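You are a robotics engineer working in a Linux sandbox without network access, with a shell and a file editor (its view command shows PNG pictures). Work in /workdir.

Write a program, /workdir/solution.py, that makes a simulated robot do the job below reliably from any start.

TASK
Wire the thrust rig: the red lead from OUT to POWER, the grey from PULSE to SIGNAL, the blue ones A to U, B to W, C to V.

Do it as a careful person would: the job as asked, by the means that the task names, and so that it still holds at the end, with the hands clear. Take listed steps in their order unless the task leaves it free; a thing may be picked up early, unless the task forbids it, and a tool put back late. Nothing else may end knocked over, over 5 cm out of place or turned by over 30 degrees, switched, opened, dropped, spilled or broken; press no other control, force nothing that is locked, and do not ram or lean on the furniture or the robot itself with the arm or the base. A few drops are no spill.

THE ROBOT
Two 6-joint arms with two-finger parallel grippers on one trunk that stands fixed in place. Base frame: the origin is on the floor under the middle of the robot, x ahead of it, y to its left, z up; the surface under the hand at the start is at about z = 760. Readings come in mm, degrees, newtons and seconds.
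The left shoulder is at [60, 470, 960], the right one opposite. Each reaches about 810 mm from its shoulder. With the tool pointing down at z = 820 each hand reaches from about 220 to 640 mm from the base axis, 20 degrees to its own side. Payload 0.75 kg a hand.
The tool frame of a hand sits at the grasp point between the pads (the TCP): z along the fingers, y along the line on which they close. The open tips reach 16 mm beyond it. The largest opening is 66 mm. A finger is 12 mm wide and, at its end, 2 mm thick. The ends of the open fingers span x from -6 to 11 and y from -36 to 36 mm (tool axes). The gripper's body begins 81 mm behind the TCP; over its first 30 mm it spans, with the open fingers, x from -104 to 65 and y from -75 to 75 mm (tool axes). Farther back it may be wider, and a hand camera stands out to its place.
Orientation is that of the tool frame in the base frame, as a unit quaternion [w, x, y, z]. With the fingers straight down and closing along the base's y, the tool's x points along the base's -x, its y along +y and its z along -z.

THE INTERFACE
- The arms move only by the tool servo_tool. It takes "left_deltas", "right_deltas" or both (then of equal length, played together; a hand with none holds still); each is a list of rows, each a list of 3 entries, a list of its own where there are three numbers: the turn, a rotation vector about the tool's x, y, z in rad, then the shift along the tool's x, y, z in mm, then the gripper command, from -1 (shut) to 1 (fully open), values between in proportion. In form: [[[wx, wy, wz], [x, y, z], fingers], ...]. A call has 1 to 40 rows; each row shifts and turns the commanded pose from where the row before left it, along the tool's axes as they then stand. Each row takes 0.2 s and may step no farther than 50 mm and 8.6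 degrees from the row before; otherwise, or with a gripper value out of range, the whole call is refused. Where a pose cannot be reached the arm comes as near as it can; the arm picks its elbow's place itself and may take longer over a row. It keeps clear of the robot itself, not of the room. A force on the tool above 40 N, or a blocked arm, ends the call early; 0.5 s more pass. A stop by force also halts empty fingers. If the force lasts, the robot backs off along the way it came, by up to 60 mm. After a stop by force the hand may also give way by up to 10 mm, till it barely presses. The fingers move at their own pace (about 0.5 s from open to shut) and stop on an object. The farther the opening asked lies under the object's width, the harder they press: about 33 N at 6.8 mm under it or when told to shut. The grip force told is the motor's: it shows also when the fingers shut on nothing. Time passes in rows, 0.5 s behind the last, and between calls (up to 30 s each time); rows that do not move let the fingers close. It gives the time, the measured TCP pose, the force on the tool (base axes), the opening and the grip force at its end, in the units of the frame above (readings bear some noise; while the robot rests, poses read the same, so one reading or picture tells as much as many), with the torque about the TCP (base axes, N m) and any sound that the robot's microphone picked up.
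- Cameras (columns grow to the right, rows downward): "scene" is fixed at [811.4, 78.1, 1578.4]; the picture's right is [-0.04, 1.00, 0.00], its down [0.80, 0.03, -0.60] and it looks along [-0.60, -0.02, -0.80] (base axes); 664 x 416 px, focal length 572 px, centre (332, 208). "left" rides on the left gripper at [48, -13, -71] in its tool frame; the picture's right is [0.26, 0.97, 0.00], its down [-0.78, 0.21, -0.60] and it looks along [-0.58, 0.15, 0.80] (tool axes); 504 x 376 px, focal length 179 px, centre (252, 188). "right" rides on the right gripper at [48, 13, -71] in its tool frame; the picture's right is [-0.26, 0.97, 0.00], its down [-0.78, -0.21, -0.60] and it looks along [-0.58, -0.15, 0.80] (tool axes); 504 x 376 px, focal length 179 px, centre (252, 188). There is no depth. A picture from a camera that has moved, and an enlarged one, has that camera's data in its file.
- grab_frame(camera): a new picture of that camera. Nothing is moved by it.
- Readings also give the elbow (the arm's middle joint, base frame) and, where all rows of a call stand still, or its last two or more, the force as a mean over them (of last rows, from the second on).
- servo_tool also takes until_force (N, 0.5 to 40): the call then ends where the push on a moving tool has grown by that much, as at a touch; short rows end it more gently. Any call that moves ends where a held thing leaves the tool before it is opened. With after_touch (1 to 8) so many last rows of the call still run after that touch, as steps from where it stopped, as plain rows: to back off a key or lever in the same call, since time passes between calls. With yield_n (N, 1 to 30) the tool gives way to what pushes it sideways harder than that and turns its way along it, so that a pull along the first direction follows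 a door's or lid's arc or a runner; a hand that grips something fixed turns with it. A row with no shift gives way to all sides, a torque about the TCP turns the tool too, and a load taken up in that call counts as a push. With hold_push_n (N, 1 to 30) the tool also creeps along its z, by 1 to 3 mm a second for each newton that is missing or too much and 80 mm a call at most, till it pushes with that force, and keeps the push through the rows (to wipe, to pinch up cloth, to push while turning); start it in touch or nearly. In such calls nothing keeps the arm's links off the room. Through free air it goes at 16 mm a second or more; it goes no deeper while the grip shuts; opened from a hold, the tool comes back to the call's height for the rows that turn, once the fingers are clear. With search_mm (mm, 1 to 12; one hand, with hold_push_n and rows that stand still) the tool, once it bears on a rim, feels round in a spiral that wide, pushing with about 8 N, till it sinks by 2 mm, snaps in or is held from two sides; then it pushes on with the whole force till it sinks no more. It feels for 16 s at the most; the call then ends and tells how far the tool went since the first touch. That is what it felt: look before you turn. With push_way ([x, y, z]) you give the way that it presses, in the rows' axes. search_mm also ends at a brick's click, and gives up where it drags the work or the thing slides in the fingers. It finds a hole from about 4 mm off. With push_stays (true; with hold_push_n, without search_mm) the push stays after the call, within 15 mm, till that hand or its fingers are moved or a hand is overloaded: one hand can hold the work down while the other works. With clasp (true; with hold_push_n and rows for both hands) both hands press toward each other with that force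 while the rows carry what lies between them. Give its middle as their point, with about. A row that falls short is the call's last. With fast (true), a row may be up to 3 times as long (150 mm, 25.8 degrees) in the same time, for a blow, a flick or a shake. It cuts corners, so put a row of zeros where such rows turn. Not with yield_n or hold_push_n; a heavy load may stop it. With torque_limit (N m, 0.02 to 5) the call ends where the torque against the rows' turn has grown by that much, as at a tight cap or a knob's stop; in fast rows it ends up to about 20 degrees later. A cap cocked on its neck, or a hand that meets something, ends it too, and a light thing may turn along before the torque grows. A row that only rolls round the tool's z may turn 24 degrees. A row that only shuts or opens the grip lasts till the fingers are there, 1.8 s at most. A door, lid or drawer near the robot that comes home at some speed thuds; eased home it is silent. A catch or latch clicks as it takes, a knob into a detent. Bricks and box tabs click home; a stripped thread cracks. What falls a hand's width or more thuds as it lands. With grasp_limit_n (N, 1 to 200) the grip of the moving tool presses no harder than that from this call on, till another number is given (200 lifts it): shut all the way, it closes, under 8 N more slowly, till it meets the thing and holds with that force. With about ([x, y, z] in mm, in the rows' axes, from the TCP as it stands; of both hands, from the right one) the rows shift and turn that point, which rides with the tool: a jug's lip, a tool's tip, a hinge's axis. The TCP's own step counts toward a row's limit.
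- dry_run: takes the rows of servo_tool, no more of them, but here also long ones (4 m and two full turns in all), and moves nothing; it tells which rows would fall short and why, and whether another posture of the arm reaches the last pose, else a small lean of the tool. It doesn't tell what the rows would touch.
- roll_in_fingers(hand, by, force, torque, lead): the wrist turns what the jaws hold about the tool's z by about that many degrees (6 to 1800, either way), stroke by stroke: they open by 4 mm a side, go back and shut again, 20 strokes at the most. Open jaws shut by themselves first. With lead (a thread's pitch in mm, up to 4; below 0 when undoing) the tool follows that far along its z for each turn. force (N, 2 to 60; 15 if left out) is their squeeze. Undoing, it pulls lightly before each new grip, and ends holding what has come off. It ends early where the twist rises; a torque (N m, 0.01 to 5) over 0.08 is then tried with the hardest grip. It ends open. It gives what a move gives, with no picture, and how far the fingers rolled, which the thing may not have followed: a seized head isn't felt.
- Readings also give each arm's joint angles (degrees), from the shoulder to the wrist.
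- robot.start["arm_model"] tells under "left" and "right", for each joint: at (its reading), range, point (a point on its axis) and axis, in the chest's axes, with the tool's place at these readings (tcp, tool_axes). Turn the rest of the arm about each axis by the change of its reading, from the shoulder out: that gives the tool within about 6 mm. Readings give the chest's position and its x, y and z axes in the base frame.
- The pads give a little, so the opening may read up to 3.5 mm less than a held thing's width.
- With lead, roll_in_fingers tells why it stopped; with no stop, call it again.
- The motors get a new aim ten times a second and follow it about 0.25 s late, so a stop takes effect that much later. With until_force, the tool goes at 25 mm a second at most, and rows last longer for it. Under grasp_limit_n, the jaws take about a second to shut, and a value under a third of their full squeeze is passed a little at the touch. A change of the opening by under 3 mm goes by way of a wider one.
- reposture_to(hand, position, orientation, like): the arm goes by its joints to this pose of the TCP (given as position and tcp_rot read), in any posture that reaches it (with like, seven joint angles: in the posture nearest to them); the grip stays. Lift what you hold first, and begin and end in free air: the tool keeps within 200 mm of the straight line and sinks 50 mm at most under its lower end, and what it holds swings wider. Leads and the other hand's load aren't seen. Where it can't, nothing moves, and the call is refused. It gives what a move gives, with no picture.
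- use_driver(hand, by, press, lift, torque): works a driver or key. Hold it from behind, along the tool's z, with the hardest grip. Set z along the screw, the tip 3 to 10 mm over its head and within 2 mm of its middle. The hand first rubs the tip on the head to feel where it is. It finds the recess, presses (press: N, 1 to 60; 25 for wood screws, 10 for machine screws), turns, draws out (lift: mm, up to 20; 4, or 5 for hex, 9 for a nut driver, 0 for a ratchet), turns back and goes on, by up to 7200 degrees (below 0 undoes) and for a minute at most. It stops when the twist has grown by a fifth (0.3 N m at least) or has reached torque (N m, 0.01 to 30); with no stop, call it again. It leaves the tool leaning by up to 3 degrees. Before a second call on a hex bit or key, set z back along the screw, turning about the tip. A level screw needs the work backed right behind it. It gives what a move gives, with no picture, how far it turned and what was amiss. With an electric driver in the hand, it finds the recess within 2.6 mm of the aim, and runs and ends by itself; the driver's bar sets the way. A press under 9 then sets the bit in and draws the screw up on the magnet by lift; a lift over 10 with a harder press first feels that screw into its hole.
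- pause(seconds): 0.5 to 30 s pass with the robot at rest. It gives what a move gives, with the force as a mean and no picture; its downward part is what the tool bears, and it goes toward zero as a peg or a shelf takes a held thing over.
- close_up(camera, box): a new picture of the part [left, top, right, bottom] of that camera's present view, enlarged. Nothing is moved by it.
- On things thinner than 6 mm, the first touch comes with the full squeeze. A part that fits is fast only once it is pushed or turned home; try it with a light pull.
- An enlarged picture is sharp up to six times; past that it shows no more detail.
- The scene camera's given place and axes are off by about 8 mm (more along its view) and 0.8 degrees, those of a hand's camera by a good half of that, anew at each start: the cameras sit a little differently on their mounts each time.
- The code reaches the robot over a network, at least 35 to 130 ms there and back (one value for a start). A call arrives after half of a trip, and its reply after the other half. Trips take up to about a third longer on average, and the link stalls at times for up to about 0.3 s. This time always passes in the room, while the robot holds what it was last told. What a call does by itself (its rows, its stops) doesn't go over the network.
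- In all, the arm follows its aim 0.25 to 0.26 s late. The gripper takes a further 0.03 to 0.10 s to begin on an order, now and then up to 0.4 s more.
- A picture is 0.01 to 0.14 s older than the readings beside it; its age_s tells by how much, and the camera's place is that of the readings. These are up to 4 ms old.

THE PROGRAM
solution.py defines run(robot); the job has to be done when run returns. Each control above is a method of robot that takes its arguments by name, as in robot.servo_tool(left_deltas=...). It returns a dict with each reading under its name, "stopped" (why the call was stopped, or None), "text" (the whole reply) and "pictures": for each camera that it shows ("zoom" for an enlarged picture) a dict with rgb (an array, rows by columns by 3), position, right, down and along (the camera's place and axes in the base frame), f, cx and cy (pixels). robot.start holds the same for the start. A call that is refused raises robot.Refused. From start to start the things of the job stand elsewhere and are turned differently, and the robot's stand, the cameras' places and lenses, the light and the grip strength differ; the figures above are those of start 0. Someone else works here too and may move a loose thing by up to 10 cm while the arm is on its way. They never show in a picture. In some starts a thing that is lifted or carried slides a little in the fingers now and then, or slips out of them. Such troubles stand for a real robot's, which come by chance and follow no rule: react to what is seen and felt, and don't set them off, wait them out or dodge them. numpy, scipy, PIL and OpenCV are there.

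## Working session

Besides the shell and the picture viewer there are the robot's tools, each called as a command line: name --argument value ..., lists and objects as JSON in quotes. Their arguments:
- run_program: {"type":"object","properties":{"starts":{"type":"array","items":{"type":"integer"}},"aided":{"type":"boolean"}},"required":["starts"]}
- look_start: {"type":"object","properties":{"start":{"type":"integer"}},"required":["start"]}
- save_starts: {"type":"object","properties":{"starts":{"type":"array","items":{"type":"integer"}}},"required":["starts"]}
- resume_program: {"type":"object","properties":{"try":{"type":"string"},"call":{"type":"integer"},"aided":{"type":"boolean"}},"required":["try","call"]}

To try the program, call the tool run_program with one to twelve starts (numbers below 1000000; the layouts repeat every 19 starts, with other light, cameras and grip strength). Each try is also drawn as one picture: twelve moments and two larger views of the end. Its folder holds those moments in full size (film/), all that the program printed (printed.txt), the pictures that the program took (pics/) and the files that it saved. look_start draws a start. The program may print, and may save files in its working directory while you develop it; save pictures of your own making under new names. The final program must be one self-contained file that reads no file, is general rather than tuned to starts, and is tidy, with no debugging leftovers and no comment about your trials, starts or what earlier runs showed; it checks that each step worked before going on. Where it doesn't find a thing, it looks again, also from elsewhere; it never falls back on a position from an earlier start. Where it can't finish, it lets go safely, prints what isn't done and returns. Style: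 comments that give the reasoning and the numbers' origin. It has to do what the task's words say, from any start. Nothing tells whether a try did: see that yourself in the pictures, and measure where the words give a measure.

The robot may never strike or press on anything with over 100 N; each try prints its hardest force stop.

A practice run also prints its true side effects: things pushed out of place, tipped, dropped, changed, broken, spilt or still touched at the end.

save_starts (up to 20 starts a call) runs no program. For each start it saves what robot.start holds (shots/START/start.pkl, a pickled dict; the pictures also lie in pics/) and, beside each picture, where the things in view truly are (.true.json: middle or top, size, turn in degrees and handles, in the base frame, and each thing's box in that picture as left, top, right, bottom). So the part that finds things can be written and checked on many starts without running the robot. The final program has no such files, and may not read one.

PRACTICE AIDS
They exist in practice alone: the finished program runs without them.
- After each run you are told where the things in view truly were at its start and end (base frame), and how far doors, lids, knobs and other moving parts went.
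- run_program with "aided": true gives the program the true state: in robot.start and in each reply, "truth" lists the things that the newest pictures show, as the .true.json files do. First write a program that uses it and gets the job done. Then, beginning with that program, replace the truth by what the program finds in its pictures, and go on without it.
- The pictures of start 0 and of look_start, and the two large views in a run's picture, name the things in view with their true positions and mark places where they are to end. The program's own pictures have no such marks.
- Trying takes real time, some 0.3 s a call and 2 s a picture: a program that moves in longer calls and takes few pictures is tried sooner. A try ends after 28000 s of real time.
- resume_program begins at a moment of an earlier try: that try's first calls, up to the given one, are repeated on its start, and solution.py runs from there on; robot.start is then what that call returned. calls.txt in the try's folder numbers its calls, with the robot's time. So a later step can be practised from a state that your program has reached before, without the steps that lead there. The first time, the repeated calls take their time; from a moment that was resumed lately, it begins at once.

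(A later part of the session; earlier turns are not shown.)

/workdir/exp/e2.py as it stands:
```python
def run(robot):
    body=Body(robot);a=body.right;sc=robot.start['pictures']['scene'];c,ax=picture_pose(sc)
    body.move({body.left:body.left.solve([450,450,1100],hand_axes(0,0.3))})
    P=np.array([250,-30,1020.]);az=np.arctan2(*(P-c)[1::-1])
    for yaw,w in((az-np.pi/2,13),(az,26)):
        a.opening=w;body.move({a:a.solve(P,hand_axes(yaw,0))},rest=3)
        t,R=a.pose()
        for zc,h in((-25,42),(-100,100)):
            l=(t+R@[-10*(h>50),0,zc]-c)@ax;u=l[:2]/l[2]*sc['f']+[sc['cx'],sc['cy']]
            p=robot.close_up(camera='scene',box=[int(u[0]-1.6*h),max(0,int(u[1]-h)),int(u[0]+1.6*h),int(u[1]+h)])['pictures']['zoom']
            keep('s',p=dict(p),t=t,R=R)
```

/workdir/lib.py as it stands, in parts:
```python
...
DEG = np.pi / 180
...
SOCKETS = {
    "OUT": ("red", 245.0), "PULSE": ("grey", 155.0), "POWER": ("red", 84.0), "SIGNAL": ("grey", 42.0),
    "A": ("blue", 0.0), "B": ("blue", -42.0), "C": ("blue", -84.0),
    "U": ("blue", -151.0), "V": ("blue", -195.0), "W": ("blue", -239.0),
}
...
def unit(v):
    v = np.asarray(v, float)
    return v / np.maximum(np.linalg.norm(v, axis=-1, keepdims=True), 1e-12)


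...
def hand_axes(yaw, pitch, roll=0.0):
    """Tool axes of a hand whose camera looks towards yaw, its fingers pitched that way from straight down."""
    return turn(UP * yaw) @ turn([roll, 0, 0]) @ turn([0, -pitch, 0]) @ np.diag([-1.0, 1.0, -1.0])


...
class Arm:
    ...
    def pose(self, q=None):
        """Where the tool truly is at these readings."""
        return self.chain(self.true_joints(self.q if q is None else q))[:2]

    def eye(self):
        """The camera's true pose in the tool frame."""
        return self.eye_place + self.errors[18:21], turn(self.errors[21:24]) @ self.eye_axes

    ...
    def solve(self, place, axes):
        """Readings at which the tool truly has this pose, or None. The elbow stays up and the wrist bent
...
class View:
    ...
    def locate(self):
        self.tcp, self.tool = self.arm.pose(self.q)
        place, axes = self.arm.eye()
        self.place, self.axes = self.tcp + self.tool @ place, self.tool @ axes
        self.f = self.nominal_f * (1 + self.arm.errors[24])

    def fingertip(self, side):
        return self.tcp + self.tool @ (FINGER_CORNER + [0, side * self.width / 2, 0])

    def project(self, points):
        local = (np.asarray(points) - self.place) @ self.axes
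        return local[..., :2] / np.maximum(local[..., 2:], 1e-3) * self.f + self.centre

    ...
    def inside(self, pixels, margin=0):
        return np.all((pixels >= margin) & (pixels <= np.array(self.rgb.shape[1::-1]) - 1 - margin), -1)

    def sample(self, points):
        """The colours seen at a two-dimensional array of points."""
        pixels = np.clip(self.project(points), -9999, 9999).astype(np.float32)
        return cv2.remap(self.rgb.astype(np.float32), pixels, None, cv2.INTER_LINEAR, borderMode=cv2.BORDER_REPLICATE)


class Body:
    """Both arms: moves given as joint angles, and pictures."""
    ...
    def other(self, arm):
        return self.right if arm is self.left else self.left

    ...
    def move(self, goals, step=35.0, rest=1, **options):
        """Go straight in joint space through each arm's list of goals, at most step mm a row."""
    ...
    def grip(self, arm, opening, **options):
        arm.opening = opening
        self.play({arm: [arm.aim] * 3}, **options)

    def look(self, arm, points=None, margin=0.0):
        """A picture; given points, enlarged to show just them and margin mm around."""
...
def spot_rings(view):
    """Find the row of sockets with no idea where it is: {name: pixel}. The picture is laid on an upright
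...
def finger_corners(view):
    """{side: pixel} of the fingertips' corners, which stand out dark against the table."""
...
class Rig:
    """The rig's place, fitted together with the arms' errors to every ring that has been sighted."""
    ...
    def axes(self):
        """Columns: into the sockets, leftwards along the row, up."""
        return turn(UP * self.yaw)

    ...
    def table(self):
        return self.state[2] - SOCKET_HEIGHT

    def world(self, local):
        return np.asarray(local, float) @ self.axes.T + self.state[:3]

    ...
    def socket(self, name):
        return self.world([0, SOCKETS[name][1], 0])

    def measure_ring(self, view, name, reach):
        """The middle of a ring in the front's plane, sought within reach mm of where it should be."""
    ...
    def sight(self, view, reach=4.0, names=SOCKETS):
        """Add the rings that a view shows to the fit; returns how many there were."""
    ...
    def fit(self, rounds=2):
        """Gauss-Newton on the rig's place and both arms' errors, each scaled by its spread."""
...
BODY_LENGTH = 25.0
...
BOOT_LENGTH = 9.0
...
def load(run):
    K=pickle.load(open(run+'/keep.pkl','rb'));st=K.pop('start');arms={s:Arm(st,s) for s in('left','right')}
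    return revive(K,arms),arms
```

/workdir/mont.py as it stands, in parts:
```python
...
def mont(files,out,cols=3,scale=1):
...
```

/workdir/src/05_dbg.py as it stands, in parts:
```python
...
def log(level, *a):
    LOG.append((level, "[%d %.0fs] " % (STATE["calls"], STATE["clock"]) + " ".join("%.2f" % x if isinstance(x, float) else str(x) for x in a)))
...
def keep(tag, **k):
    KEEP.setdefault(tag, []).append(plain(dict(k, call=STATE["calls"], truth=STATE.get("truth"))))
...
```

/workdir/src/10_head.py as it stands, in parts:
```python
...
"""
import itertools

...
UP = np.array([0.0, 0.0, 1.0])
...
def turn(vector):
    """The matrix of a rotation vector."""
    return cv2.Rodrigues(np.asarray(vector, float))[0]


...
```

```bash
cd /workdir && cat exp/common.py exp/e1.py viz.py mont.py; ls exp runs
```

```text
def gaze(arm,T,az,el,d,roll=0,tilt=17):
    R=hand_axes(az*DEG,(90-el-tilt)*DEG);dirn=turn(UP*az*DEG)@[np.cos(el*DEG),0,-np.sin(el*DEG)]
    R=turn(dirn*roll*DEG)@R
    return arm.solve(T-dirn*d-R@arm.eye()[0],R)
def calib(body,rig):
    body.move({a:a.solve([300,a.sign*170,930],hand_axes(-a.sign*10*DEG,45*DEG)) for a in body.arms},rest=2)
    for a in body.arms:
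        v=body.look(a);px=spot_rings(v);log(0,a.side,list(px))
        if px: rig.sightings.append((v,px,1.0))
    rig.fit(8);log(0,rig.state)
    for a in body.arms:
        body.move({body.other(a):park(body.other(a))})
        for n,(y,az,el,d,roll) in enumerate(((130,0,35,230,0),(190,35,35,210,0),(200,-5,35,150,25),(150,-50,40,200,-10),(0,-40,35,230,10),(20,-15,50,190,-20),(60,0,30,160,0),(150,40,40,200,-10))):
            T=rig.world([0,a.sign*y,0]);q=gaze(a,T,a.sign*az,el,d,a.sign*roll)
            if q is None:log(0,'unreach',a.side,n);continue
            body.move({a:q},rest=2);c=a.pose()[0]+a.pose()[1]@a.eye()[0]
            S=np.array([rig.socket(s) for s in SOCKETS]);S=S[(unit(S-c)@rig.axes[:,0]>.4)&(unit(S-c)@unit(T-c)>.8)]
            v=body.look(a,S,16);m=rig.sight(v,16 if n<4 else 8);log(1,a.side,n,len(S),m,v.f,rig.state,rig.misses[-1]*200)
        body.move({a:gaze(a,rig.world([-90,a.sign*340,-35]),-a.sign*20,65,220,0,23)})
        for w in(40,66):
            body.grip(a,w);tcp,tool=a.pose();v=body.look(a,[tcp+tool@[6,s*w/2,14] for s in(-1,1)],10);c=finger_corners(v)
            log(0,'fingers',[(c[k]-v.project(v.fingertip(k)))*95/v.f for k in c])
            if c:rig.sightings.append((v,c,0.7));rig.fit()
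    log(0,rig.state,np.array(rig.misses)*200)
park=lambda a:a.solve([250,a.sign*400,980],hand_axes(0,10*DEG))
def things():
    t=STATE['truth'];return t if isinstance(t,list) else t['things']
def gaze(arm,T,az,el,d,roll=0,tilt=17):
    R=hand_axes(az*DEG,(90-el-tilt)*DEG);dirn=turn(UP*az*DEG)@[np.cos(el*DEG),0,-np.sin(el*DEG)]
    R=turn(dirn*roll*DEG)@R
    return arm.solve(T-dirn*d-R@arm.eye()[0],R)
def calib(body,rig):
    body.move({a:a.solve([300,a.sign*170,930],hand_axes(-a.sign*10*DEG,45*DEG)) for a in body.arms},rest=2)
    for a in body.arms:
        v=body.look(a);px=spot_rings(v);log(0,a.side,list(px))
        if px: rig.sightings.append((v,px,1.0))
    rig.fit(8);log(0,rig.state)
    for a in body.arms:
        body.move({body.other(a):park(body.other(a))})
        for n,(y,az,el,d,roll) in enumerate(((130,0,35,230,0),(190,35,35,210,0),(200,-5,35,150,25),(150,-50,40,200,-10),(0,-40,35,230,10),(20,-15,50,190,-20),(60,0,30,160,0),(150,40,40,200,-10))):
            T=rig.world([0,a.sign*y,0]);q=gaze(a,T,a.sign*az,el,d,a.sign*roll)
            if q is None:log(0,'unreach',a.side,n);continue
            body.move({a:q},rest=2);c=a.pose()[0]+a.pose()[1]@a.eye()[0]
            S=np.array([rig.socket(s) for s in SOCKETS]);S=S[(unit(S-c)@rig.axes[:,0]>.4)&(unit(S-c)@unit(T-c)>.8)]
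            v=body.look(a,S,16);m=rig.sight(v,16 if n<4 else 8);log(1,a.side,n,len(S),m,v.f,rig.state,rig.misses[-1]*200)
        body.move({a:gaze(a,rig.world([-90,a.sign*340,-35]),-a.sign*20,65,220,0,23)})
        for w in(40,66):
            body.grip(a,w);tcp,tool=a.pose();v=body.look(a,[tcp+tool@[6,s*w/2,14] for s in(-1,1)],10);c=finger_corners(v)
            log(0,'fingers',[(c[k]-v.project(v.fingertip(k)))*95/v.f for k in c])
            if c:rig.sightings.append((v,c,0.7));rig.fit()
    log(0,rig.state,np.array(rig.misses)*200)
park=lambda a:a.solve([250,a.sign*400,980],hand_axes(0,10*DEG))
def things():
    t=STATE['truth'];return t if isinstance(t,list) else t['things']
def run(robot):
    body=Body(robot);rig=Rig(body.arms);calib(body,rig);L,Rr=body.arms
    for col,sock,near in(('red','OUT',[389,199,766]),('red','POWER',[400,200,766]),('grey','PULSE',[343,198,766])):
        a=L;o=Rr;body.move({o:park(o)})
        body.move({a:gaze(a,np.array(near,float),0,75,260)});body.grip(a,66);v=body.look(a);keep('top',v=v)
        c=min((np.array(t['centre']) for t in things() if t['name']==col+' rig plug' and t['centre'][2]<785),key=lambda c:np.linalg.norm(c-near))
        vs=[]
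        for az in(-10,70):
            body.move({a:gaze(a,c,az,65,170)},rest=2);vs.append(body.look(a,c,35))
        p=max((fit_plug(lying_plug(col,c-6*np.array([np.cos(h),np.sin(h),0]),h),vs,[5,5,3,8,8,20],(6,5,4,3,2,1.5,1,1)) for h in np.arange(0,360,30)*DEG),key=lambda p:p.support)
        log(0,col,c,p.middle,p.heading/DEG,p.axes[2,:2]/DEG,p.support);keep('plug',vs=vs,p=p)
        th=22*DEG;R=hand_axes(p.heading,th);g=p.at(-13);g[2]=rig.table+4.5;tcp=g-R@[3,0,16]
        a.opening=26;body.move({a:a.solve(tcp+UP*60,R)});body.lead_to(a,a.solve(tcp+UP*18,R),.3)
        log(0,'settle',body.settle(a,a.solve(tcp+UP*15,R),.8));keep('pre',v=body.look(a,p.middle,25),p=p)
        log(0,'settle',body.settle(a,a.solve(tcp,R),.8,3),a.force)
        body.grip(a,0);log(0,'width',a.width,body.reply['left_grip_force'])
        t0,R0=a.pose();hp,hR=R0.T@(p.place-t0),R0.T@p.axes;log(0,'inhand',hp,hR[:,0]);hp[1]=0;hR=hand_axes(0,th).T
        body.move({a:a.solve(tcp+UP*85,R)})
        def goal(x,z=0):
            R=rig.axes@hR.T;return a.solve(rig.socket(sock)+rig.axes@[x,0,z]-R@hp,R)
        pin=PIN_LENGTH[col]
        body.move({a:[goal(-pin-20,45)]},20);body.lead_to(a,goal(-pin-12,3),.3)
        log(0,'settle',body.settle(a,goal(-pin-6)),a.width)
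        S=rig.socket(sock);vs=[]
        for az,el,d in((62,45,270),(62,22,270)):
            q=gaze(o,S,az,el,d)
            if q is None:log(0,'no obs');continue
            body.move({o:q},rest=2);vs.append(body.look(o,[S,S-rig.axes[:,0]*50],14))
        t0,R0=a.pose();g=Plug(col,t0+R0@hp,R0@hR);own=body.look(a,g.middle,28)
        f=fit_plug(g,vs,[3,3,3,3,8,8]);log(0,'held',rig.local(g.tip),rig.local(f.tip),turn_vector(rig.axes.T@f.axes)/DEG,f.support,[None if m is None else rig.local(m) for m in (rig.measure_ring(v,sock,4) for v in vs)])
        keep('held',vs=vs+[own],g=g,f=f)
        hp,hR=R0.T@(f.place-t0),R0.T@f.axes
        log(0,'settle',body.settle(a,goal(-pin-3),.4))
        x=-pin-3;aim0=a.aim.copy();q0=goal(x)
        lag=a.lag[(goal(0)>q0).astype(int),range(6)]
        for i in range(16):
            x+=2.5;ok=body.play({a:[goal(x)+lag]*3});t0,R0=a.pose();log(0,'push',x,rig.local(t0+R0@hp),a.force,a.width)
            if not ok or a.force[0]<-30:break
        keep('in',v=body.look(o,[S,S-rig.axes[:,0]*40],14))
        body.play({a:[a.q+a.lag.mean(0)]*2});body.grip(a,24)
        t0,R0=a.pose();body.lead_to(a,a.solve(t0+UP*25,R0),.3);body.move({a:a.solve(t0+UP*100,R0)})
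        keep('in',v=body.look(o,[S,S-rig.axes[:,0]*40],14));keep('in',v=body.look(o,[S,S-rig.axes[:,0]*150],70))
from lib import *
from mont import mont
import glob
def last(s): return sorted(glob.glob(f'runs/*_start{s}'))[-1]
def draw(v,*plugs,text=None):
    im=v.rgb[...,::-1].copy()
    for p,c in zip(plugs,itertools.cycle([(0,255,0),(0,255,255),(255,0,255)])):
        if p is None:continue
        for u in v.project(p.outline(v)[0]):
            if v.inside(u):cv2.circle(im,tuple((u*8).round().astype(int)),8,c,-1,cv2.LINE_AA,3)
        if v.inside(v.project(p.tip)):cv2.circle(im,tuple(v.project(p.tip).round().astype(int)),3,c,1)
    if text:cv2.putText(im,str(text),(4,20),0,.7,(0,255,0),2)
    return im
import sys,numpy as np,cv2
def mont(files,out,cols=3,scale=1):
    ims=[]
    for f in files:
        im=cv2.imread(f) if isinstance(f,str) else f
        if im.shape[:2]!=(376,504): im=cv2.resize(im,(504,376),interpolation=cv2.INTER_AREA)
        if scale!=1: im=cv2.resize(im,None,fx=scale,fy=scale,interpolation=cv2.INTER_AREA if scale<1 else cv2.INTER_CUBIC)
        if isinstance(f,str): cv2.putText(im,f.split('/')[-1][:-4],(3,12),0,0.45,(0,255,0),1)
        ims.append(im)
    while len(ims)%cols: ims.append(ims[0]*0)
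    cv2.imwrite(out,np.vstack([np.hstack(ims[i:i+cols]) for i in range(0,len(ims),cols)]))
if __name__=='__main__':
    mont(sys.argv[3:],'v/m.png',int(sys.argv[1]),float(sys.argv[2]))
exp:
cal.py
common.py
dims.py
e1.py
e2.py
resid.py
surv.py

runs:
002_start7
003_start7
004_start16
004_start7
005_start7
006_start7
007_start0
007_start14
007_start7
008_start10
008_start13
008_start14
008_start3
008_start6
008_start8
009_start7
010_start1
```

```bash
cd /workdir && cat exp/surv.py; ls shots/0 shots/0/pics; python3 -c "
import json
t=json.load(open('shots/0/pics/000_scene.true.json'));print(json.dumps(t)[:3500])
"; ls runs/008_start3 runs/008_start3/pics | head -60
```

```text
def run(robot):
    body=Body(robot);rig=Rig(body.arms)
    body.move({a:a.solve([330,a.sign*170,960],hand_axes(-a.sign*10*DEG,50*DEG)) for a in body.arms},rest=2)
    for a in body.arms:
        v=body.look(a,[[470,a.sign*y,794] for y in(-130,330)]);px=spot_rings(v);log(0,a.side,list(px));keep('first',v=v)
        if px: rig.sightings.append((v,px,1.0))
    rig.fit(8);log(0,rig.state)
    park=lambda a:a.solve([250,a.sign*400,980],hand_axes(0,10*DEG))
    for a in body.arms:
        body.move({body.other(a):park(body.other(a))})
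        for n,(y,az,el,d,roll) in enumerate(((130,0,35,230,0),(190,35,35,210,0),(200,-5,35,150,25),(150,-50,35,200,-10),(60,-45,25,230,10),(20,-15,50,190,-20),(60,0,30,160,0),(100,45,30,220,10))):
            T=rig.world([0,a.sign*y,0]);R=hand_axes(a.sign*az*DEG,(90-el-17)*DEG);dirn=turn(UP*a.sign*az*DEG)@[np.cos(el*DEG),0,-np.sin(el*DEG)]
            R=turn(dirn*a.sign*roll*DEG)@R;q=a.solve(T-dirn*d-R@a.eye()[0],R)
            if q is None:log(0,'unreach',a.side,n);continue
            body.move({a:q},rest=2)
            c=T-dirn*d;S=np.array([rig.socket(s) for s in SOCKETS]);S=S[(unit(S-c)@rig.axes[:,0]>.4)&(unit(S-c)@dirn>.8)]
            v=body.look(a,S,16);m=rig.sight(v,16 if n<4 else 8);log(0,a.side,n,len(S),m,v.f,rig.state,rig.misses[-1]*200)
            keep('cal',v=v)
        for x,y,yaw in((-130,10,0),(-170,130,0),(-110,250,0),(-110,370,0)):
            R=hand_axes(-a.sign*40*DEG,-10*DEG);q=a.solve(rig.world([x,a.sign*y,230])-R@a.eye()[0],R)
            if q is None:
                R=hand_axes(-a.sign*50*DEG,10*DEG);q=a.solve(rig.world([x-20,a.sign*(y+30),220])-R@a.eye()[0],R)
            if q is None:log(0,'unreach top',a.side,y);continue
            body.move({a:q},rest=2);keep('top',v=body.look(a,rig.world([[-120+i*100,a.sign*y+j*100,-34] for i,j in((1,0),(-1,0),(0,1),(0,-1))]),15))
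            if y==250:
                for w in(24,66):
                    body.grip(a,w);tcp,tool=a.pose();keep('fing',v=body.look(a,[tcp+tool@[3,s*w/2,12] for s in(-1,1)],12))
    keep('end',rig=rig.state,errors={a.side:a.errors for a in body.arms})
    print(rig.state,np.median(rig.misses)*200)
shots/0:
pics
start.pkl

shots/0/pics:
000_left.json
000_left.png
000_left.true.json
000_right.json
000_right.png
000_right.true.json
000_scene.json
000_scene.png
000_scene.true.json
{"time_s": 0.0, "things": [{"name": "red rig lead", "centre": [377.0, 275.0, 762.0], "corners": [[399.0, 217.0, 762.0], [388.0, 353.0, 766.0], [348.0, 349.0, 766.0], [370.0, 211.0, 762.0]], "top_z": 766.0, "box": [420, 280, 515, 314]}, {"name": "red rig plug", "centre": [346.0, 374.0, 766.0], "size": [13.0, 13.0, 36.0], "yaw": 116.0, "tilt": 90, "foot_top_z": [760.0, 773.0], "box": [507, 274, 535, 286]}, {"name": "red rig plug", "centre": [385.0, 379.0, 766.0], "size": [13.0, 13.0, 36.0], "yaw": 84.0, "tilt": 90, "foot_top_z": [760.0, 773.0], "box": [514, 297, 543, 308]}, {"name": "grey rig lead", "centre": [315.0, 238.0, 762.0], "corners": [[350.0, 186.0, 762.0], [309.0, 317.0, 766.0], [271.0, 304.0, 766.0], [326.0, 174.0, 762.0]], "top_z": 766.0, "box": [396, 239, 485, 282]}, {"name": "grey rig plug", "centre": [262.0, 330.0, 766.0], "size": [13.0, 13.0, 40.0], "yaw": 94.0, "tilt": 90, "foot_top_z": [760.0, 773.0], "box": [473, 230, 500, 243]}, {"name": "grey rig plug", "centre": [300.0, 343.0, 766.0], "size": [13.0, 13.0, 40.0], "yaw": 121.0, "tilt": 90, "foot_top_z": [760.0, 773.0], "box": [483, 250, 511, 263]}, {"name": "blue rig lead", "centre": [336.0, 7.0, 762.0], "corners": [[373.0, -46.0, 762.0], [325.0, 86.0, 766.0], [288.0, 71.0, 766.0], [352.0, -55.0, 762.0]], "top_z": 766.0, "box": [254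, 244, 344, 292]}, {"name": "blue rig plug", "centre": [278.0, 95.0, 766.0], "size": [13.0, 13.0, 38.0], "yaw": 97.0, "tilt": 90, "foot_top_z": [760.0, 773.0], "box": [334, 234, 361, 248]}, {"name": "blue rig plug", "centre": [315.0, 111.0, 766.0], "size": [13.0, 13.0, 38.0], "yaw": 125.0, "tilt": 90, "foot_top_z": [760.0, 773.0], "box": [343, 253, 370, 267]}, {"name": "blue rig lead", "centre": [395.0, -219.0, 762.0], "corners": [[428.0, -274.0, 762.0], [386.0, -140.0, 766.0], [362.0, -150.0, 766.0], [406.0, -283.0, 762.0]], "top_z": 766.0, "box": [102, 279, 198, 320]}, {"name": "blue rig plug", "centre": [356.0, -124.0, 766.0], "size": [13.0, 13.0, 38.0], "yaw": 82.0, "tilt": 90, "foot_top_z": [760.0, 773.0], "box": [194, 271, 224, 284]}, {"name": "blue rig plug", "centre": [380.0, -114.0, 766.0], "size": [13.0, 13.0, 38.0], "yaw": 126.0, "tilt": 90, "foot_top_z": [760.0, 773.0], "box": [198, 284, 229, 296]}, {"name": "blue rig lead", "centre": [315.0, -192.0, 762.0], "corners": [[355.0, -240.0, 762.0], [304.0, -117.0, 766.0], [267.0, -125.0, 766.0], [329.0, -254.0, 762.0]], "top_z": 766.0, "box": [133, 230, 221, 278]}, {"name": "blue rig plug", "centre": [256.0, -101.0, 766.0], "size": [13.0, 13.0, 38.0], "yaw": 105.0, "tilt": 90, "foot_top_z": [760.0, 773.0], "box": [219, 220, 246, 234]}, {"name": "blue rig plug", "centre": [295.0, -92.0, 766.0], "size": [13.0, 13.0, 38.0], "yaw": -155.0, "tilt": 90, "foot_top_z": [760.0, 773.0], "box": [220, 240, 249, 253]}, {"name": "sponge", "centre": [575.0, 25.0, 769.0], "corners": [[602.0, -6.0, 767.0], [598.0, 59.0, 767.0], [548.0, 55.0, 776.0], [552.0, -9.0, 767.0]], "top_z": 778.0, "box": [271, 396, 322, 416]}]}
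runs/008_start3:
calls.txt
film
film.png
keep.pkl
log.txt
pics
printed.txt
solution.py

runs/008_start3/pics:
000_left.json
000_left.png
000_right.json
000_right.png
000_scene.json
000_scene.png
002_zoom.json
002_zoom.png
003_zoom.json
003_zoom.png
007_zoom.json
007_zoom.png
009_zoom.json
009_zoom.png
012_zoom.json
012_zoom.png
014_zoom.json
014_zoom.png
017_zoom.json
017_zoom.png
019_zoom.json
019_zoom.png
022_zoom.json
022_zoom.png
024_zoom.json
024_zoom.png
026_zoom.json
026_zoom.png
029_zoom.json
029_zoom.png
031_zoom.json
031_zoom.png
033_zoom.json
033_zoom.png
037_zoom.json
037_zoom.png
040_zoom.json
040_zoom.png
042_zoom.json
042_zoom.png
045_zoom.json
045_zoom.png
047_zoom.json
047_zoom.png
050_zoom.json
050_zoom.png
052_zoom.json
052_zoom.png
055_zoom.json
```

View /workdir/start0/pics/000_scene.png

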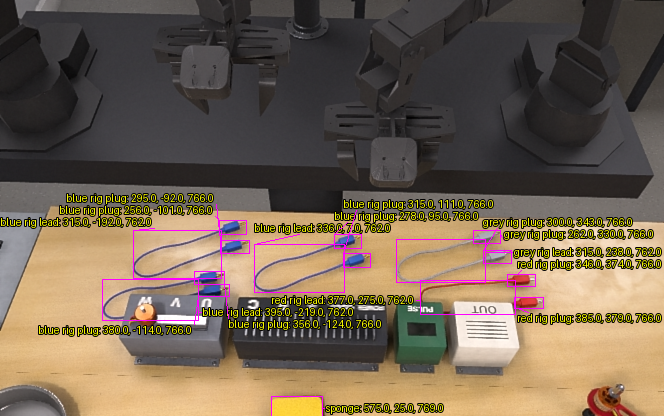

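```bash
cd /workdir && cat > /tmp/lay.py <<'E'
import json,glob,numpy as np
for s in range(19):
    P={}
    names=set()
    for f in glob.glob(f'shots/{s}/pics/*.true.json'):
        for t in json.load(open(f))['things']:
            names.add(t['name'])
            if 'plug' in t['name']:P[tuple(t['centre'])]=(t['name'][0],t['yaw'],t.get('tilt'))
    print(s,' '.join('%s(%d,%d,%d|%d)'%(v[0],k[0],k[1],k[2]-760,v[1]) for k,v in P.items()))
print(names)
E
python3 /tmp/lay.py
cat > /tmp/ortho.py <<'E'
import sys;sys.path.insert(0,'/workdir')
from viz import *
ims=[]
for s in (3,6,8,13,14):
    K,arms=load(f'runs/008_start{s}');e=K['end'][0]
    for k in arms:arms[k].errors=e['errors'][k]
    rig=Rig((arms['left'],arms['right']));rig.state=e['rig'];print(s,rig.state)
    x,y=np.meshgrid(np.arange(80,-220,-1.),np.arange(470,-380,-1.),indexing='ij');G=rig.world(np.stack([x,y,x*0-31],-1))
    best=np.zeros(x.shape);im=np.zeros(x.shape+(3,))
    for t in K['top']:
        v=t['v'];v.locate();w=v.inside(v.project(G))*(-unit(G-v.place)[...,2]);m=w>best;im[m]=v.sample(G)[m];best=np.maximum(best,w)
    ims.append(im[...,::-1].astype(np.uint8))
cv2.imwrite('v/m.png',np.vstack(ims))
E
python3 build.py exp/e2.py; python3 /tmp/ortho.py
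```

```text
0 r(346,374,6|116) r(385,379,6|84) g(262,330,6|94) g(300,343,6|121) b(278,95,6|97) b(315,111,6|125) b(356,-124,6|82) b(380,-114,6|126) b(256,-101,6|105) b(295,-92,6|-155)
1 r(429,325,6|127) r(466,340,6|64) g(327,351,6|77) g(367,353,6|104) b(342,20,6|78) b(382,23,6|106) b(398,-171,6|84) b(438,-164,6|112) b(297,-127,6|71) b(337,-129,6|99)
2 r(449,323,6|109) r(489,325,6|23) g(308,262,6|34) g(345,248,6|63) b(319,15,6|76) b(359,15,6|103) b(402,-144,6|73) b(442,-145,6|101) b(306,-49,6|16) b(346,-52,6|-70)
3 r(451,331,6|77) r(490,320,6|-5) g(302,283,6|77) g(342,285,6|104) b(384,-12,6|74) b(424,-9,6|33) b(397,-169,6|70) b(435,-160,6|144) b(311,-90,6|84) b(351,-82,6|-15)
4 r(433,265,6|91) r(466,243,6|38) g(357,177,6|73) g(397,177,6|89) b(426,6,6|67) b(462,-12,6|40) b(367,-136,6|142) b(406,-131,6|58) b(383,-240,6|82) b(422,-234,6|92)
5 r(469,411,6|84) r(505,393,6|52) g(353,219,6|67) g(393,214,6|95) b(441,26,6|58) b(472,50,6|-145) b(448,-78,6|49) b(488,-80,6|111) b(351,-48,6|67) b(391,-53,6|98)
6 r(388,343,6|115) r(428,346,6|83) g(331,261,6|30) g(366,240,6|38) b(358,1,6|91) b(397,-7,6|135) b(385,-106,6|71) b(425,-106,6|95) b(313,-50,6|57) b(351,-61,6|67)
7 r(389,199,6|133) r(423,220,6|113) g(309,219,6|-56) g(343,198,6|-20) b(357,39,6|112) b(389,15,6|20) b(306,-59,6|106) b(345,-55,6|91) b(307,-178,6|64) b(346,-185,6|69)
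8 r(393,199,6|141) r(427,221,6|115) g(324,298,6|74) g(364,298,6|101) b(391,-49,6|28) b(429,-37,6|-46) b(400,-146,6|89) b(439,-155,6|72) b(284,-279,6|165) b(368,-206,7|-66)
9 r(388,168,6|143) r(421,190,6|118) g(304,211,6|56) g(343,200,6|84) b(362,59,6|88) b(401,68,6|116) b(390,-154,6|70) b(430,-157,6|98) b(323,-210,6|32) b(359,-229,6|47)
10 r(335,341,6|79) r(374,332,6|-23) g(270,389,6|154) g(307,405,6|-7) b(337,140,6|67) b(377,136,6|99) b(259,-17,6|87) b(298,-9,6|113) b(251,-86,6|32) b(290,-77,6|-54)
11 r(407,369,6|-92) r(442,380,6|91) g(323,358,6|102) g(371,354,6|-161) b(324,135,6|98) b(360,152,6|130) b(321,26,6|58) b(359,16,6|87) b(324,-68,7|-88) b(364,-66,6|121)
12 r(390,265,6|86) r(426,249,6|54) g(249,175,6|61) g(289,166,6|89) b(350,-68,6|44) b(384,-88,6|72) b(346,-230,6|99) b(385,-221,6|106) b(256,-207,6|91) b(295,-196,6|118)
13 r(409,292,6|121) r(443,313,6|68) g(263,174,6|112) g(300,189,6|114) b(337,12,6|113) b(375,26,6|112) b(273,-110,6|113) b(312,-105,6|27) b(287,-179,6|57) b(325,-193,6|14)
14 r(498,307,6|86) r(535,322,6|155) g(356,257,6|102) g(392,275,6|129) b(389,-26,6|162) b(425,-9,6|75) b(444,-152,6|74) b(484,-149,6|134) b(367,-134,6|35) b(404,-151,6|56)
15 r(413,260,7|-77) r(452,269,6|-10) g(260,174,6|88) g(300,170,6|41) b(281,26,6|55) b(314,4,6|-5) b(347,-201,6|103) b(385,-190,6|108) b(250,-176,6|78) b(290,-174,6|105)
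16 r(400,257,6|97) r(439,248,6|66) g(317,239,6|83) g(357,237,6|90) b(349,62,6|109) b(389,62,6|92) b(390,-149,6|112) b(426,-131,6|118) b(306,-7,6|77) b(346,-5,6|74)
17 r(456,313,7|-72) r(494,324,6|-2) g(303,331,6|74) g(343,331,6|102) b(398,-30,6|113) b(438,-31,6|71) b(395,-142,6|139) b(430,-124,6|133) b(302,-189,6|79) b(342,-185,6|104)
18 r(406,343,6|109) r(446,343,6|78) g(305,290,6|72) g(345,288,6|99) b(379,-17,6|93) b(417,-5,6|120) b(396,-179,6|52) b(433,-195,6|73) b(313,-114,6|73) b(353,-114,6|97)
{'grey rig plug', 'blue rig lead', 'blue rig plug', 'red rig plug', 'red rig lead', 'grey rig lead', 'fourth propeller nut'}
3 [471.35  -9.   795.79   0.  ]
6 [473.16  36.9  794.85  -0.  ]
8 [468.97  -9.31 793.76   0.  ]
13 [418.65 -60.51 795.01  -0.  ]
14 [520.32 -12.08 794.22  -0.01]
```

View /workdir/v/m.png

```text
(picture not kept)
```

```bash
cd /workdir && cat > /tmp/a.py <<'E'
import sys;sys.path.insert(0,'/workdir')
from viz import *
K,arms=load('runs/009_start7')
print(np.degrees(arms['left'].limits), arms['left'].points)
st=pickle.load(open('shots/0/start.pkl','rb'));print([k for k in st]);print({k:v for k,v in st.items() if 'allow' in k or 'stops' in k})
ims=[h['vs'][-1].rgb[...,::-1] for h in K['held']]
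K,arms=load('runs/008_start3')
ims+=[c['v'].rgb[...,::-1] for c in K['cal'] if c['v'].arm.side=='right'][1:4]
mont(ims,'v/m.png',3,1)
E
python3 /tmp/a.py; grep -h -i -m3 "allow" -r runs/002_start7/printed.txt runs/003_start7/printed.txt | cut -c1-400; tail -5 runs/009_start7/calls.txt
```

```text
[[-175.  175.]
 [-104.   70.]
 [   2.  178.]
 [-175.  175.]
 [-105.  126.]
 [-175.  175.]] [[  60.   470.1  911.9]
 [  60.   470.1  959.9]
 [ 126.5  354.  1234.9]
 [ 225.3  181.6 1257.3]
 [ 274.7   95.3 1268.5]
 [ 274.1   96.5 1163.8]]
['stopped', 'text', 'clock', 'left_position', 'left_tcp_rot', 'left_force', 'left_ft_torque', 'left_width', 'left_grip_force', 'left_joint angles', 'left_elbow', 'right_position', 'right_tcp_rot', 'right_force', 'right_ft_torque', 'right_width', 'right_grip_force', 'right_joint angles', 'right_elbow', 'chest position', 'chest axes', 'pictures', 'arm_model']
{}
left joints allow a turn about the tool's z of: [220.0, -130.0]
201 244.6 s servo_tool
202 245.8 s servo_tool
203 247.1 s servo_tool
204 247.2 s close_up
205 247.2 s close_upgrep: runs/002_start7/printed.txt: No such file or directory
```

View /workdir/v/m.png

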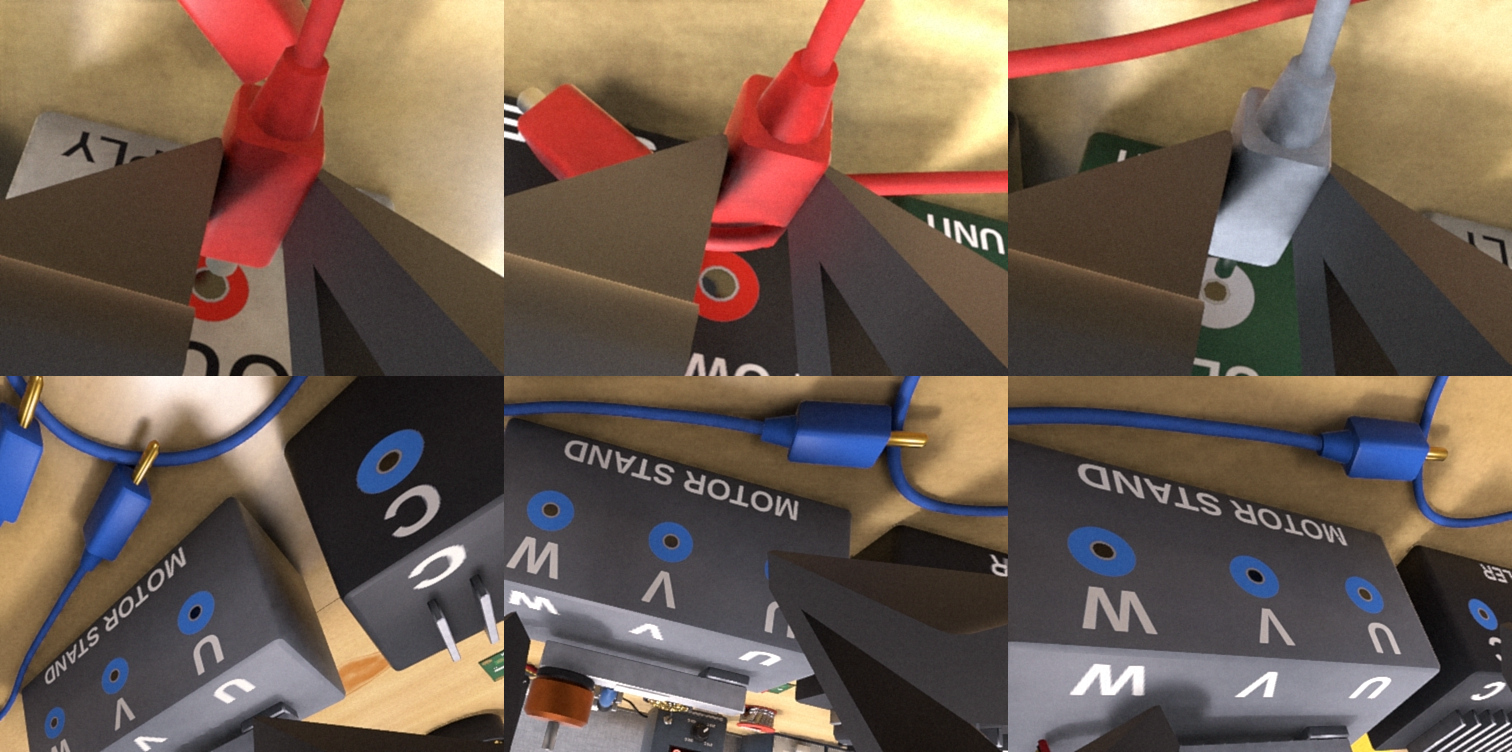

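```bash
cd /workdir && cat > /tmp/a.py <<'E'
import sys;sys.path.insert(0,'/workdir')
from viz import *
K,arms=load('runs/009_start7')
t=time.time();n=0
for ax,ay in((420,-60),(420,40),(470,-10),(520,-60),(520,-10),(520,40)):
    out=[]
    for s,(c,y) in SOCKETS.items():
        o=''
        for a in arms.values():
            for roll in (0,10,20,30,40,50):
                R=hand_axes(0,22*DEG,-a.sign*roll*DEG);n+=1
                q=a.solve(np.array([ax-5,ay+y,793])-R@[3,0,16],R)
                if q is not None:o+=a.side[0]+str(roll)+'(%d)'%(q[2]/DEG);break
        out.append(s+':'+o)
    print(ax,ay,*out)
print((time.time()-t)/n)
a=arms['right']
for x in(250,350,450,500):
  for y in(150,50,-50,-150,-250,-350):
    o=''
    for h in range(-180,180,20):
        for k,(p,roll) in enumerate(((22,0),(15,0),(35,0),(22,15),(22,-15),(22,25),(22,-25))):
            R=hand_axes(h*DEG,p*DEG,roll*DEG);q=a.solve(np.array([x,y,765])-R@[3,0,16],R)
            if q is not None:o+=str(k);break
        else:o+='.'
    R=hand_axes(0,0);q=a.solve([x,y,800],R)
    print(x,y,o,None if q is None else (q/DEG).round())
E
python3 /tmp/a.py
```

```text
420 -60 OUT:l0(108) PULSE:l0(90)r20(51) POWER:l0(70)r0(52) SIGNAL:l0(54)r0(68) A:l10(51)r0(81) B:l20(48)r0(91) C:l30(42)r0(101) U:r0(113) V:r0(120) W:r0(125)
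420 40 OUT:l0(124) PULSE:l0(110) POWER:l0(96)r20(33) SIGNAL:l0(87)r10(39) A:l0(75)r0(43) B:l0(61)r0(63) C:l0(41)r0(76) U:l20(42)r0(93) V:l40(51)r0(103) W:r0(111)
470 -10 OUT:l0(107) PULSE:l0(91)r40(40) POWER:l0(74)r20(46) SIGNAL:l0(61)r10(50) A:l0(43)r0(53) B:l10(39)r0(68) C:l20(34)r0(80) U:l50(45)r0(94) V:r0(102) W:r0(109)
520 -60 OUT:l0(88) PULSE:l0(68)r40(47) POWER:l0(41)r10(33) SIGNAL:l10(37)r0(37) A:l30(49)r0(57) B:l40(43)r0(69) C:r0(80) U:r0(92) V:r0(99) W:r0(104)
520 -10 OUT:l0(96) PULSE:l0(80) POWER:l0(61)r30(43) SIGNAL:l0(45)r20(48) A:l10(41)r0(32) B:l20(37)r0(54) C:l40(47)r0(67) U:r0(83) V:r0(91) W:r0(98)
520 40 OUT:l0(103) PULSE:l0(90) POWER:l0(75) SIGNAL:l0(64)r30(39) A:l0(49)r20(44) B:l10(46)r10(47) C:l20(42)r0(50) U:l50(50)r0(72) V:r0(82) W:r0(90)
0.0076821378514736515
250 150 ........5320000246 None
250 50 01....100000000000 [70. 51. 58.  0. 70. 70.]
250 -50 000300000000000000 [66. 34. 92.  0. 54. 66.]
250 -150 000300000001110000 [ 59.  22. 115.   0.  44.  59.]
250 -250 003300000003300000 [ 49.  11. 133.   0.  36.  49.]
250 -350 033000000043000000 [ 32.   2. 147.   0.  31.  32.]
350 150 .........55222666. None
350 50 6.....530000000004 None
350 -50 000.00000000000000 [55. 42. 76.  0. 62. 55.]
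350 -150 003100000000000000 [ 48.  30. 100.   0.  50.  48.]
350 -250 003000000011000000 [ 37.  20. 117.   0.  43.  37.]
350 -350 030000000131000000 [ 22.  14. 128.   0.  38.  22.]
450 150 .................. None
450 50 .......5320000246. None
450 -50 6....3100000000004 [47. 56. 48.  0. 75. 47.]
450 -150 004000000000000000 [39. 41. 78.  0. 61. 39.]
450 -250 034000000000000000 [29. 32. 95.  0. 53. 29.]
450 -350 030000000010000000 [ 17.  26. 106.   0.  48.  17.]
500 150 .................. None
500 50 ........55222266.. None
500 -50 ......330000000446 None
500 -150 1..110000000000000 [36. 49. 63.  0. 68. 36.]
500 -250 030000000000000000 [27. 39. 82.  0. 59. 27.]
500 -350 040000000000000000 [15. 33. 93.  0. 54. 15.]
```

```bash
cd /workdir && cat > src/50_room.py <<'E'
# ---------------------------------------------------------------------------------------------------
# The hand's shape and what it must not touch
# ---------------------------------------------------------------------------------------------------

# One hand measured in the other's pictures (tool frame). A finger is a wedge; each row is a section:
# z, its least and greatest x, its thickness. Behind the fingers: their rail, the camera, the housing.
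FINGER = np.array([[-72, -20, 20, 28], [-50, -28, 29, 28], [-32, -22, 20, 25], [-12, -14, 16, 16], [16, -2.6, 9.4, 2]])
HAND_BLOCKS = np.array([[[-38, -75, -100], [30, 75, -73]], [[40, -26, -94], [66, 26, -68]],
                        [[-115, -24, -140], [-40, 24, -95]]])
PAD = np.array([3.0, 0.0, 16.0])  # the middle of the fingers' ends

# The boxes as lowest and highest corners in the rig's frame; then the controller's fins, the load cell,
# the motor, and the back of the table with whatever stands there.
BOXES = np.array([[[0, 205, -40], [68, 285, 30]], [[0, 123, -40], [68, 187, 30]],
                  [[0, -106, -40], [68, 107, 30]], [[0, -264, -40], [68, -125, 30]]], float)
FITTINGS = np.array([[[18, -100, 0], [68, 100, 40]], [[24, -250, 0], [68, -140, 58]],
                     [[20, -252, 0], [68, -205, 92]], [[68, -600, -40], [400, 700, 30]]], float)
PLATFORM = np.array([[[-400, -700, 600], [168, 700, 835]]], float)  # the robot's own, in the base frame
TABLE_FRONT = -195.0  # in the rig's frame


def finger_section(z):
    """Least x, greatest x and thickness of a finger at these z."""
    return (np.interp(z, FINGER[:, 0], FINGER[:, k]) for k in (1, 2, 3))


def finger_points(opening, side):
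    z = np.r_[np.arange(16, -20, -4), np.linspace(-20, -72, 8)]
    front, back, thick = finger_section(z)
    return np.array([np.column_stack([x, side * (opening / 2 + part * thick), z])
                     for x in np.linspace(front, back, 6) for part in (0, 0.5, 1)]).reshape(-1, 3)


@functools.lru_cache(None)
def hand_points(opening):
    """Points all over the hand, closer together than a plug is thick where they could meet one."""
    blocks = [np.stack(np.meshgrid(*(np.linspace(a, b, int((b - a) / 20) + 2) for a, b in zip(*block))), -1)
              for block in HAND_BLOCKS]
    return np.vstack([finger_points(opening, -1), finger_points(opening, 1)] + [b.reshape(-1, 3) for b in blocks])


def box_distance(points, boxes):
    """From each point to the nearest box; negative inside."""
    beyond = np.maximum(boxes[:, 0] - points[..., None, :], points[..., None, :] - boxes[:, 1])
    return (np.linalg.norm(np.maximum(beyond, 0), axis=-1) + np.minimum(beyond.max(-1), 0)).min(-1)


def behind_fingers(view, margin):
    """A mask of the pixels that the fingers cover, margin mm wider all round at their tips."""
    mask = np.zeros(view.rgb.shape[:2], np.uint8)
    for side in (-1, 1):
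        pixels = view.project(finger_points(view.width, side) @ view.tool.T + view.tcp)
        hull = cv2.convexHull(np.clip(pixels, -9999, 9999).astype(np.int32))
        cv2.fillConvexPoly(mask, hull, 1)
        cv2.polylines(mask, [hull], True, 1, 1 + int(2 * margin * view.f / 100))
    return mask > 0


class Room:
    """The hard things round the work, the plugs that are in included."""

    def __init__(self, rig):
        self.rig = rig
        self.filled = set()

    def seated_boxes(self):
        plug = np.array([[-BODY_LENGTH - BOOT_LENGTH - 3, -7.5, -7.5], [0, 7.5, 7.5]])
        return np.array([plug + [0, SOCKETS[name][1], 0] for name in self.filled]).reshape(-1, 2, 3)

    def distance(self, points):
        boxes = np.vstack([BOXES, FITTINGS, self.seated_boxes()])
        return np.minimum(box_distance(self.rig.local(points), boxes), box_distance(points, PLATFORM))

    def clearance(self, tcp, tool, opening):
        """The hand's distance from them; behind the fingers, also from what may lie on the table."""
        local = hand_points(round(opening))
        points = local @ tool.T + tcp
        return min(self.distance(points).min(), points[local[:, 2] < -60, 2].min() - self.rig.table - 18)
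E
sed -i 's/^import itertools/import functools\nimport itertools/' src/10_head.py
cat > exp/e3.py <<'E'
def travel(body,room,goals):
    paths={}
    for arm,goal in goals.items():
        t=np.linspace(0,1,9)[:,None]
        for bump in (0,3,6,10,15,22):
            path=arm.q+t*(goal-arm.q)-np.sqrt(4*t*(1-t))*np.eye(6)[1]*bump*DEG
            poses=[arm.pose(q) for q in path]
            c=np.array([room.clearance(*p,arm.width) for p in poses]);h=np.array([p[0][2] for p in poses])
            if c[1:-1].min()>=min(25,c[0],c[-1]) and h.min()>min(h[0],h[-1],room.rig.table+130)-5:break
        log(1,'travel',arm.side,bump,c.min())
        paths[arm]=path[1:] if bump else goal
    b={a:a.q.copy() for a in goals};body.move(paths,rest=2)
    for a in goals:keep('mv',side=a.side,q0=b[a],q=a.q,aim=a.aim,F=a.force)
def gaze(arm,T,az,el,d,roll=0,tilt=17):
    R=hand_axes(az*DEG,(90-el-tilt)*DEG);dirn=turn(UP*az*DEG)@[np.cos(el*DEG),0,-np.sin(el*DEG)]
    R=turn(dirn*roll*DEG)@R
    return arm.solve(T-dirn*d-R@arm.eye()[0],R)
park=lambda a:a.solve([250,a.sign*400,980],hand_axes(0,10*DEG))
def run(robot):
    body=Body(robot);rig=Rig(body.arms);room=Room(rig)
    body.move({a:a.solve([300,a.sign*170,930],hand_axes(-a.sign*10*DEG,45*DEG)) for a in body.arms},rest=2)
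    for a in body.arms:
        v=body.look(a);px=spot_rings(v);log(0,a.side,list(px));keep('first',v=v)
        if px: rig.sightings.append((v,px,1.0))
    rig.fit(8);log(0,rig.state)
    for a in body.arms:
        o=body.other(a)
        for n,(y,az,el,d,roll) in enumerate(((130,0,38,240,0),(190,35,38,220,0),(200,-5,38,180,25),(150,-50,40,200,-10),(0,-40,35,230,10),(20,-15,50,190,-20))):
            T=rig.world([0,a.sign*y,0]);q=gaze(a,T,a.sign*az,el,d,a.sign*roll)
            if q is None:log(0,'unreach',a.side,n);continue
            travel(body,room,{a:q,o:park(o)} if n==0 else {a:q});c=a.pose()[0]+a.pose()[1]@a.eye()[0]
            S=np.array([rig.socket(s) for s in SOCKETS]);S=S[(unit(S-c)@rig.axes[:,0]>.4)&(unit(S-c)@unit(T-c)>.8)]
            v=body.look(a,S,16);m=rig.sight(v,16 if n<4 else 8);log(1,a.side,n,len(S),m,v.f,rig.state,rig.misses[-1]*200)
        for s in (('A','POWER','PULSE','OUT') if a.sign>0 else ('B','C','U','W')):
            for roll in (0,10,20,30):
                R=hand_axes(0,25*DEG,-a.sign*roll*DEG);q=a.solve(rig.socket(s)+rig.axes@[-40,0,25]-R@PAD,R)
                if q is not None:break
            else:log(0,'unreach',s);continue
            travel(body,room,{a:q});v=body.look(a,rig.socket(s),25);m=rig.measure_ring(v,s,6);log(0,'near',s,roll,None if m is None else m-rig.socket(s));rig.sight(v,6,[s])
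        travel(body,room,{a:gaze(a,rig.world([-90,a.sign*340,-35]),-a.sign*20,65,220,0,23)})
        for w in(40,66):
            body.grip(a,w);tcp,tool=a.pose();v=body.look(a,[tcp+tool@[6,s*w/2,14] for s in(-1,1)],10);c=finger_corners(v);keep('fing',v=v)
            log(0,'fingers',[(c[k]-v.project(v.fingertip(k)))*95/v.f for k in c])
            if c:rig.sightings.append((v,c,0.7));rig.fit()
        log(0,'errors',a.errors[:6]/DEG,a.errors[18:21],a.errors[21:24]/DEG)
    log(0,rig.state,np.array(rig.misses)*200)
    for x,y in ((-50,390),(-190,300),(-70,190),(-200,110)):
        goals={}
        for a in body.arms:
            R=hand_axes(0,np.arctan2(-95-x,230)-10*DEG)
            for pull in range(0,200,20):
                place=np.array([rig.state[0]+x-pull*.7,a.sign*(y+pull*.5),rig.table+230]);q=a.solve(place-R@a.eye()[0],R)
                if q is not None:break
            goals[a]=q;log(0,'pull',pull)
        travel(body,room,goals)
        for a in body.arms:
            keep('top',v=body.look(a,[[rig.state[0]+i,a.sign*j,rig.table] for i in(-200,0) for j in (y-220,min(y+200,500))]))
    keep('end',rig=rig.state,errors={a.side:a.errors for a in body.arms})
    r=robot.dry_run(left_deltas=[[[0,0,0],[0,0,1],1]]);log(0,'dry',r['text'][:600])
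E
python3 build.py exp/e3.py
```

```text
(no output)
```

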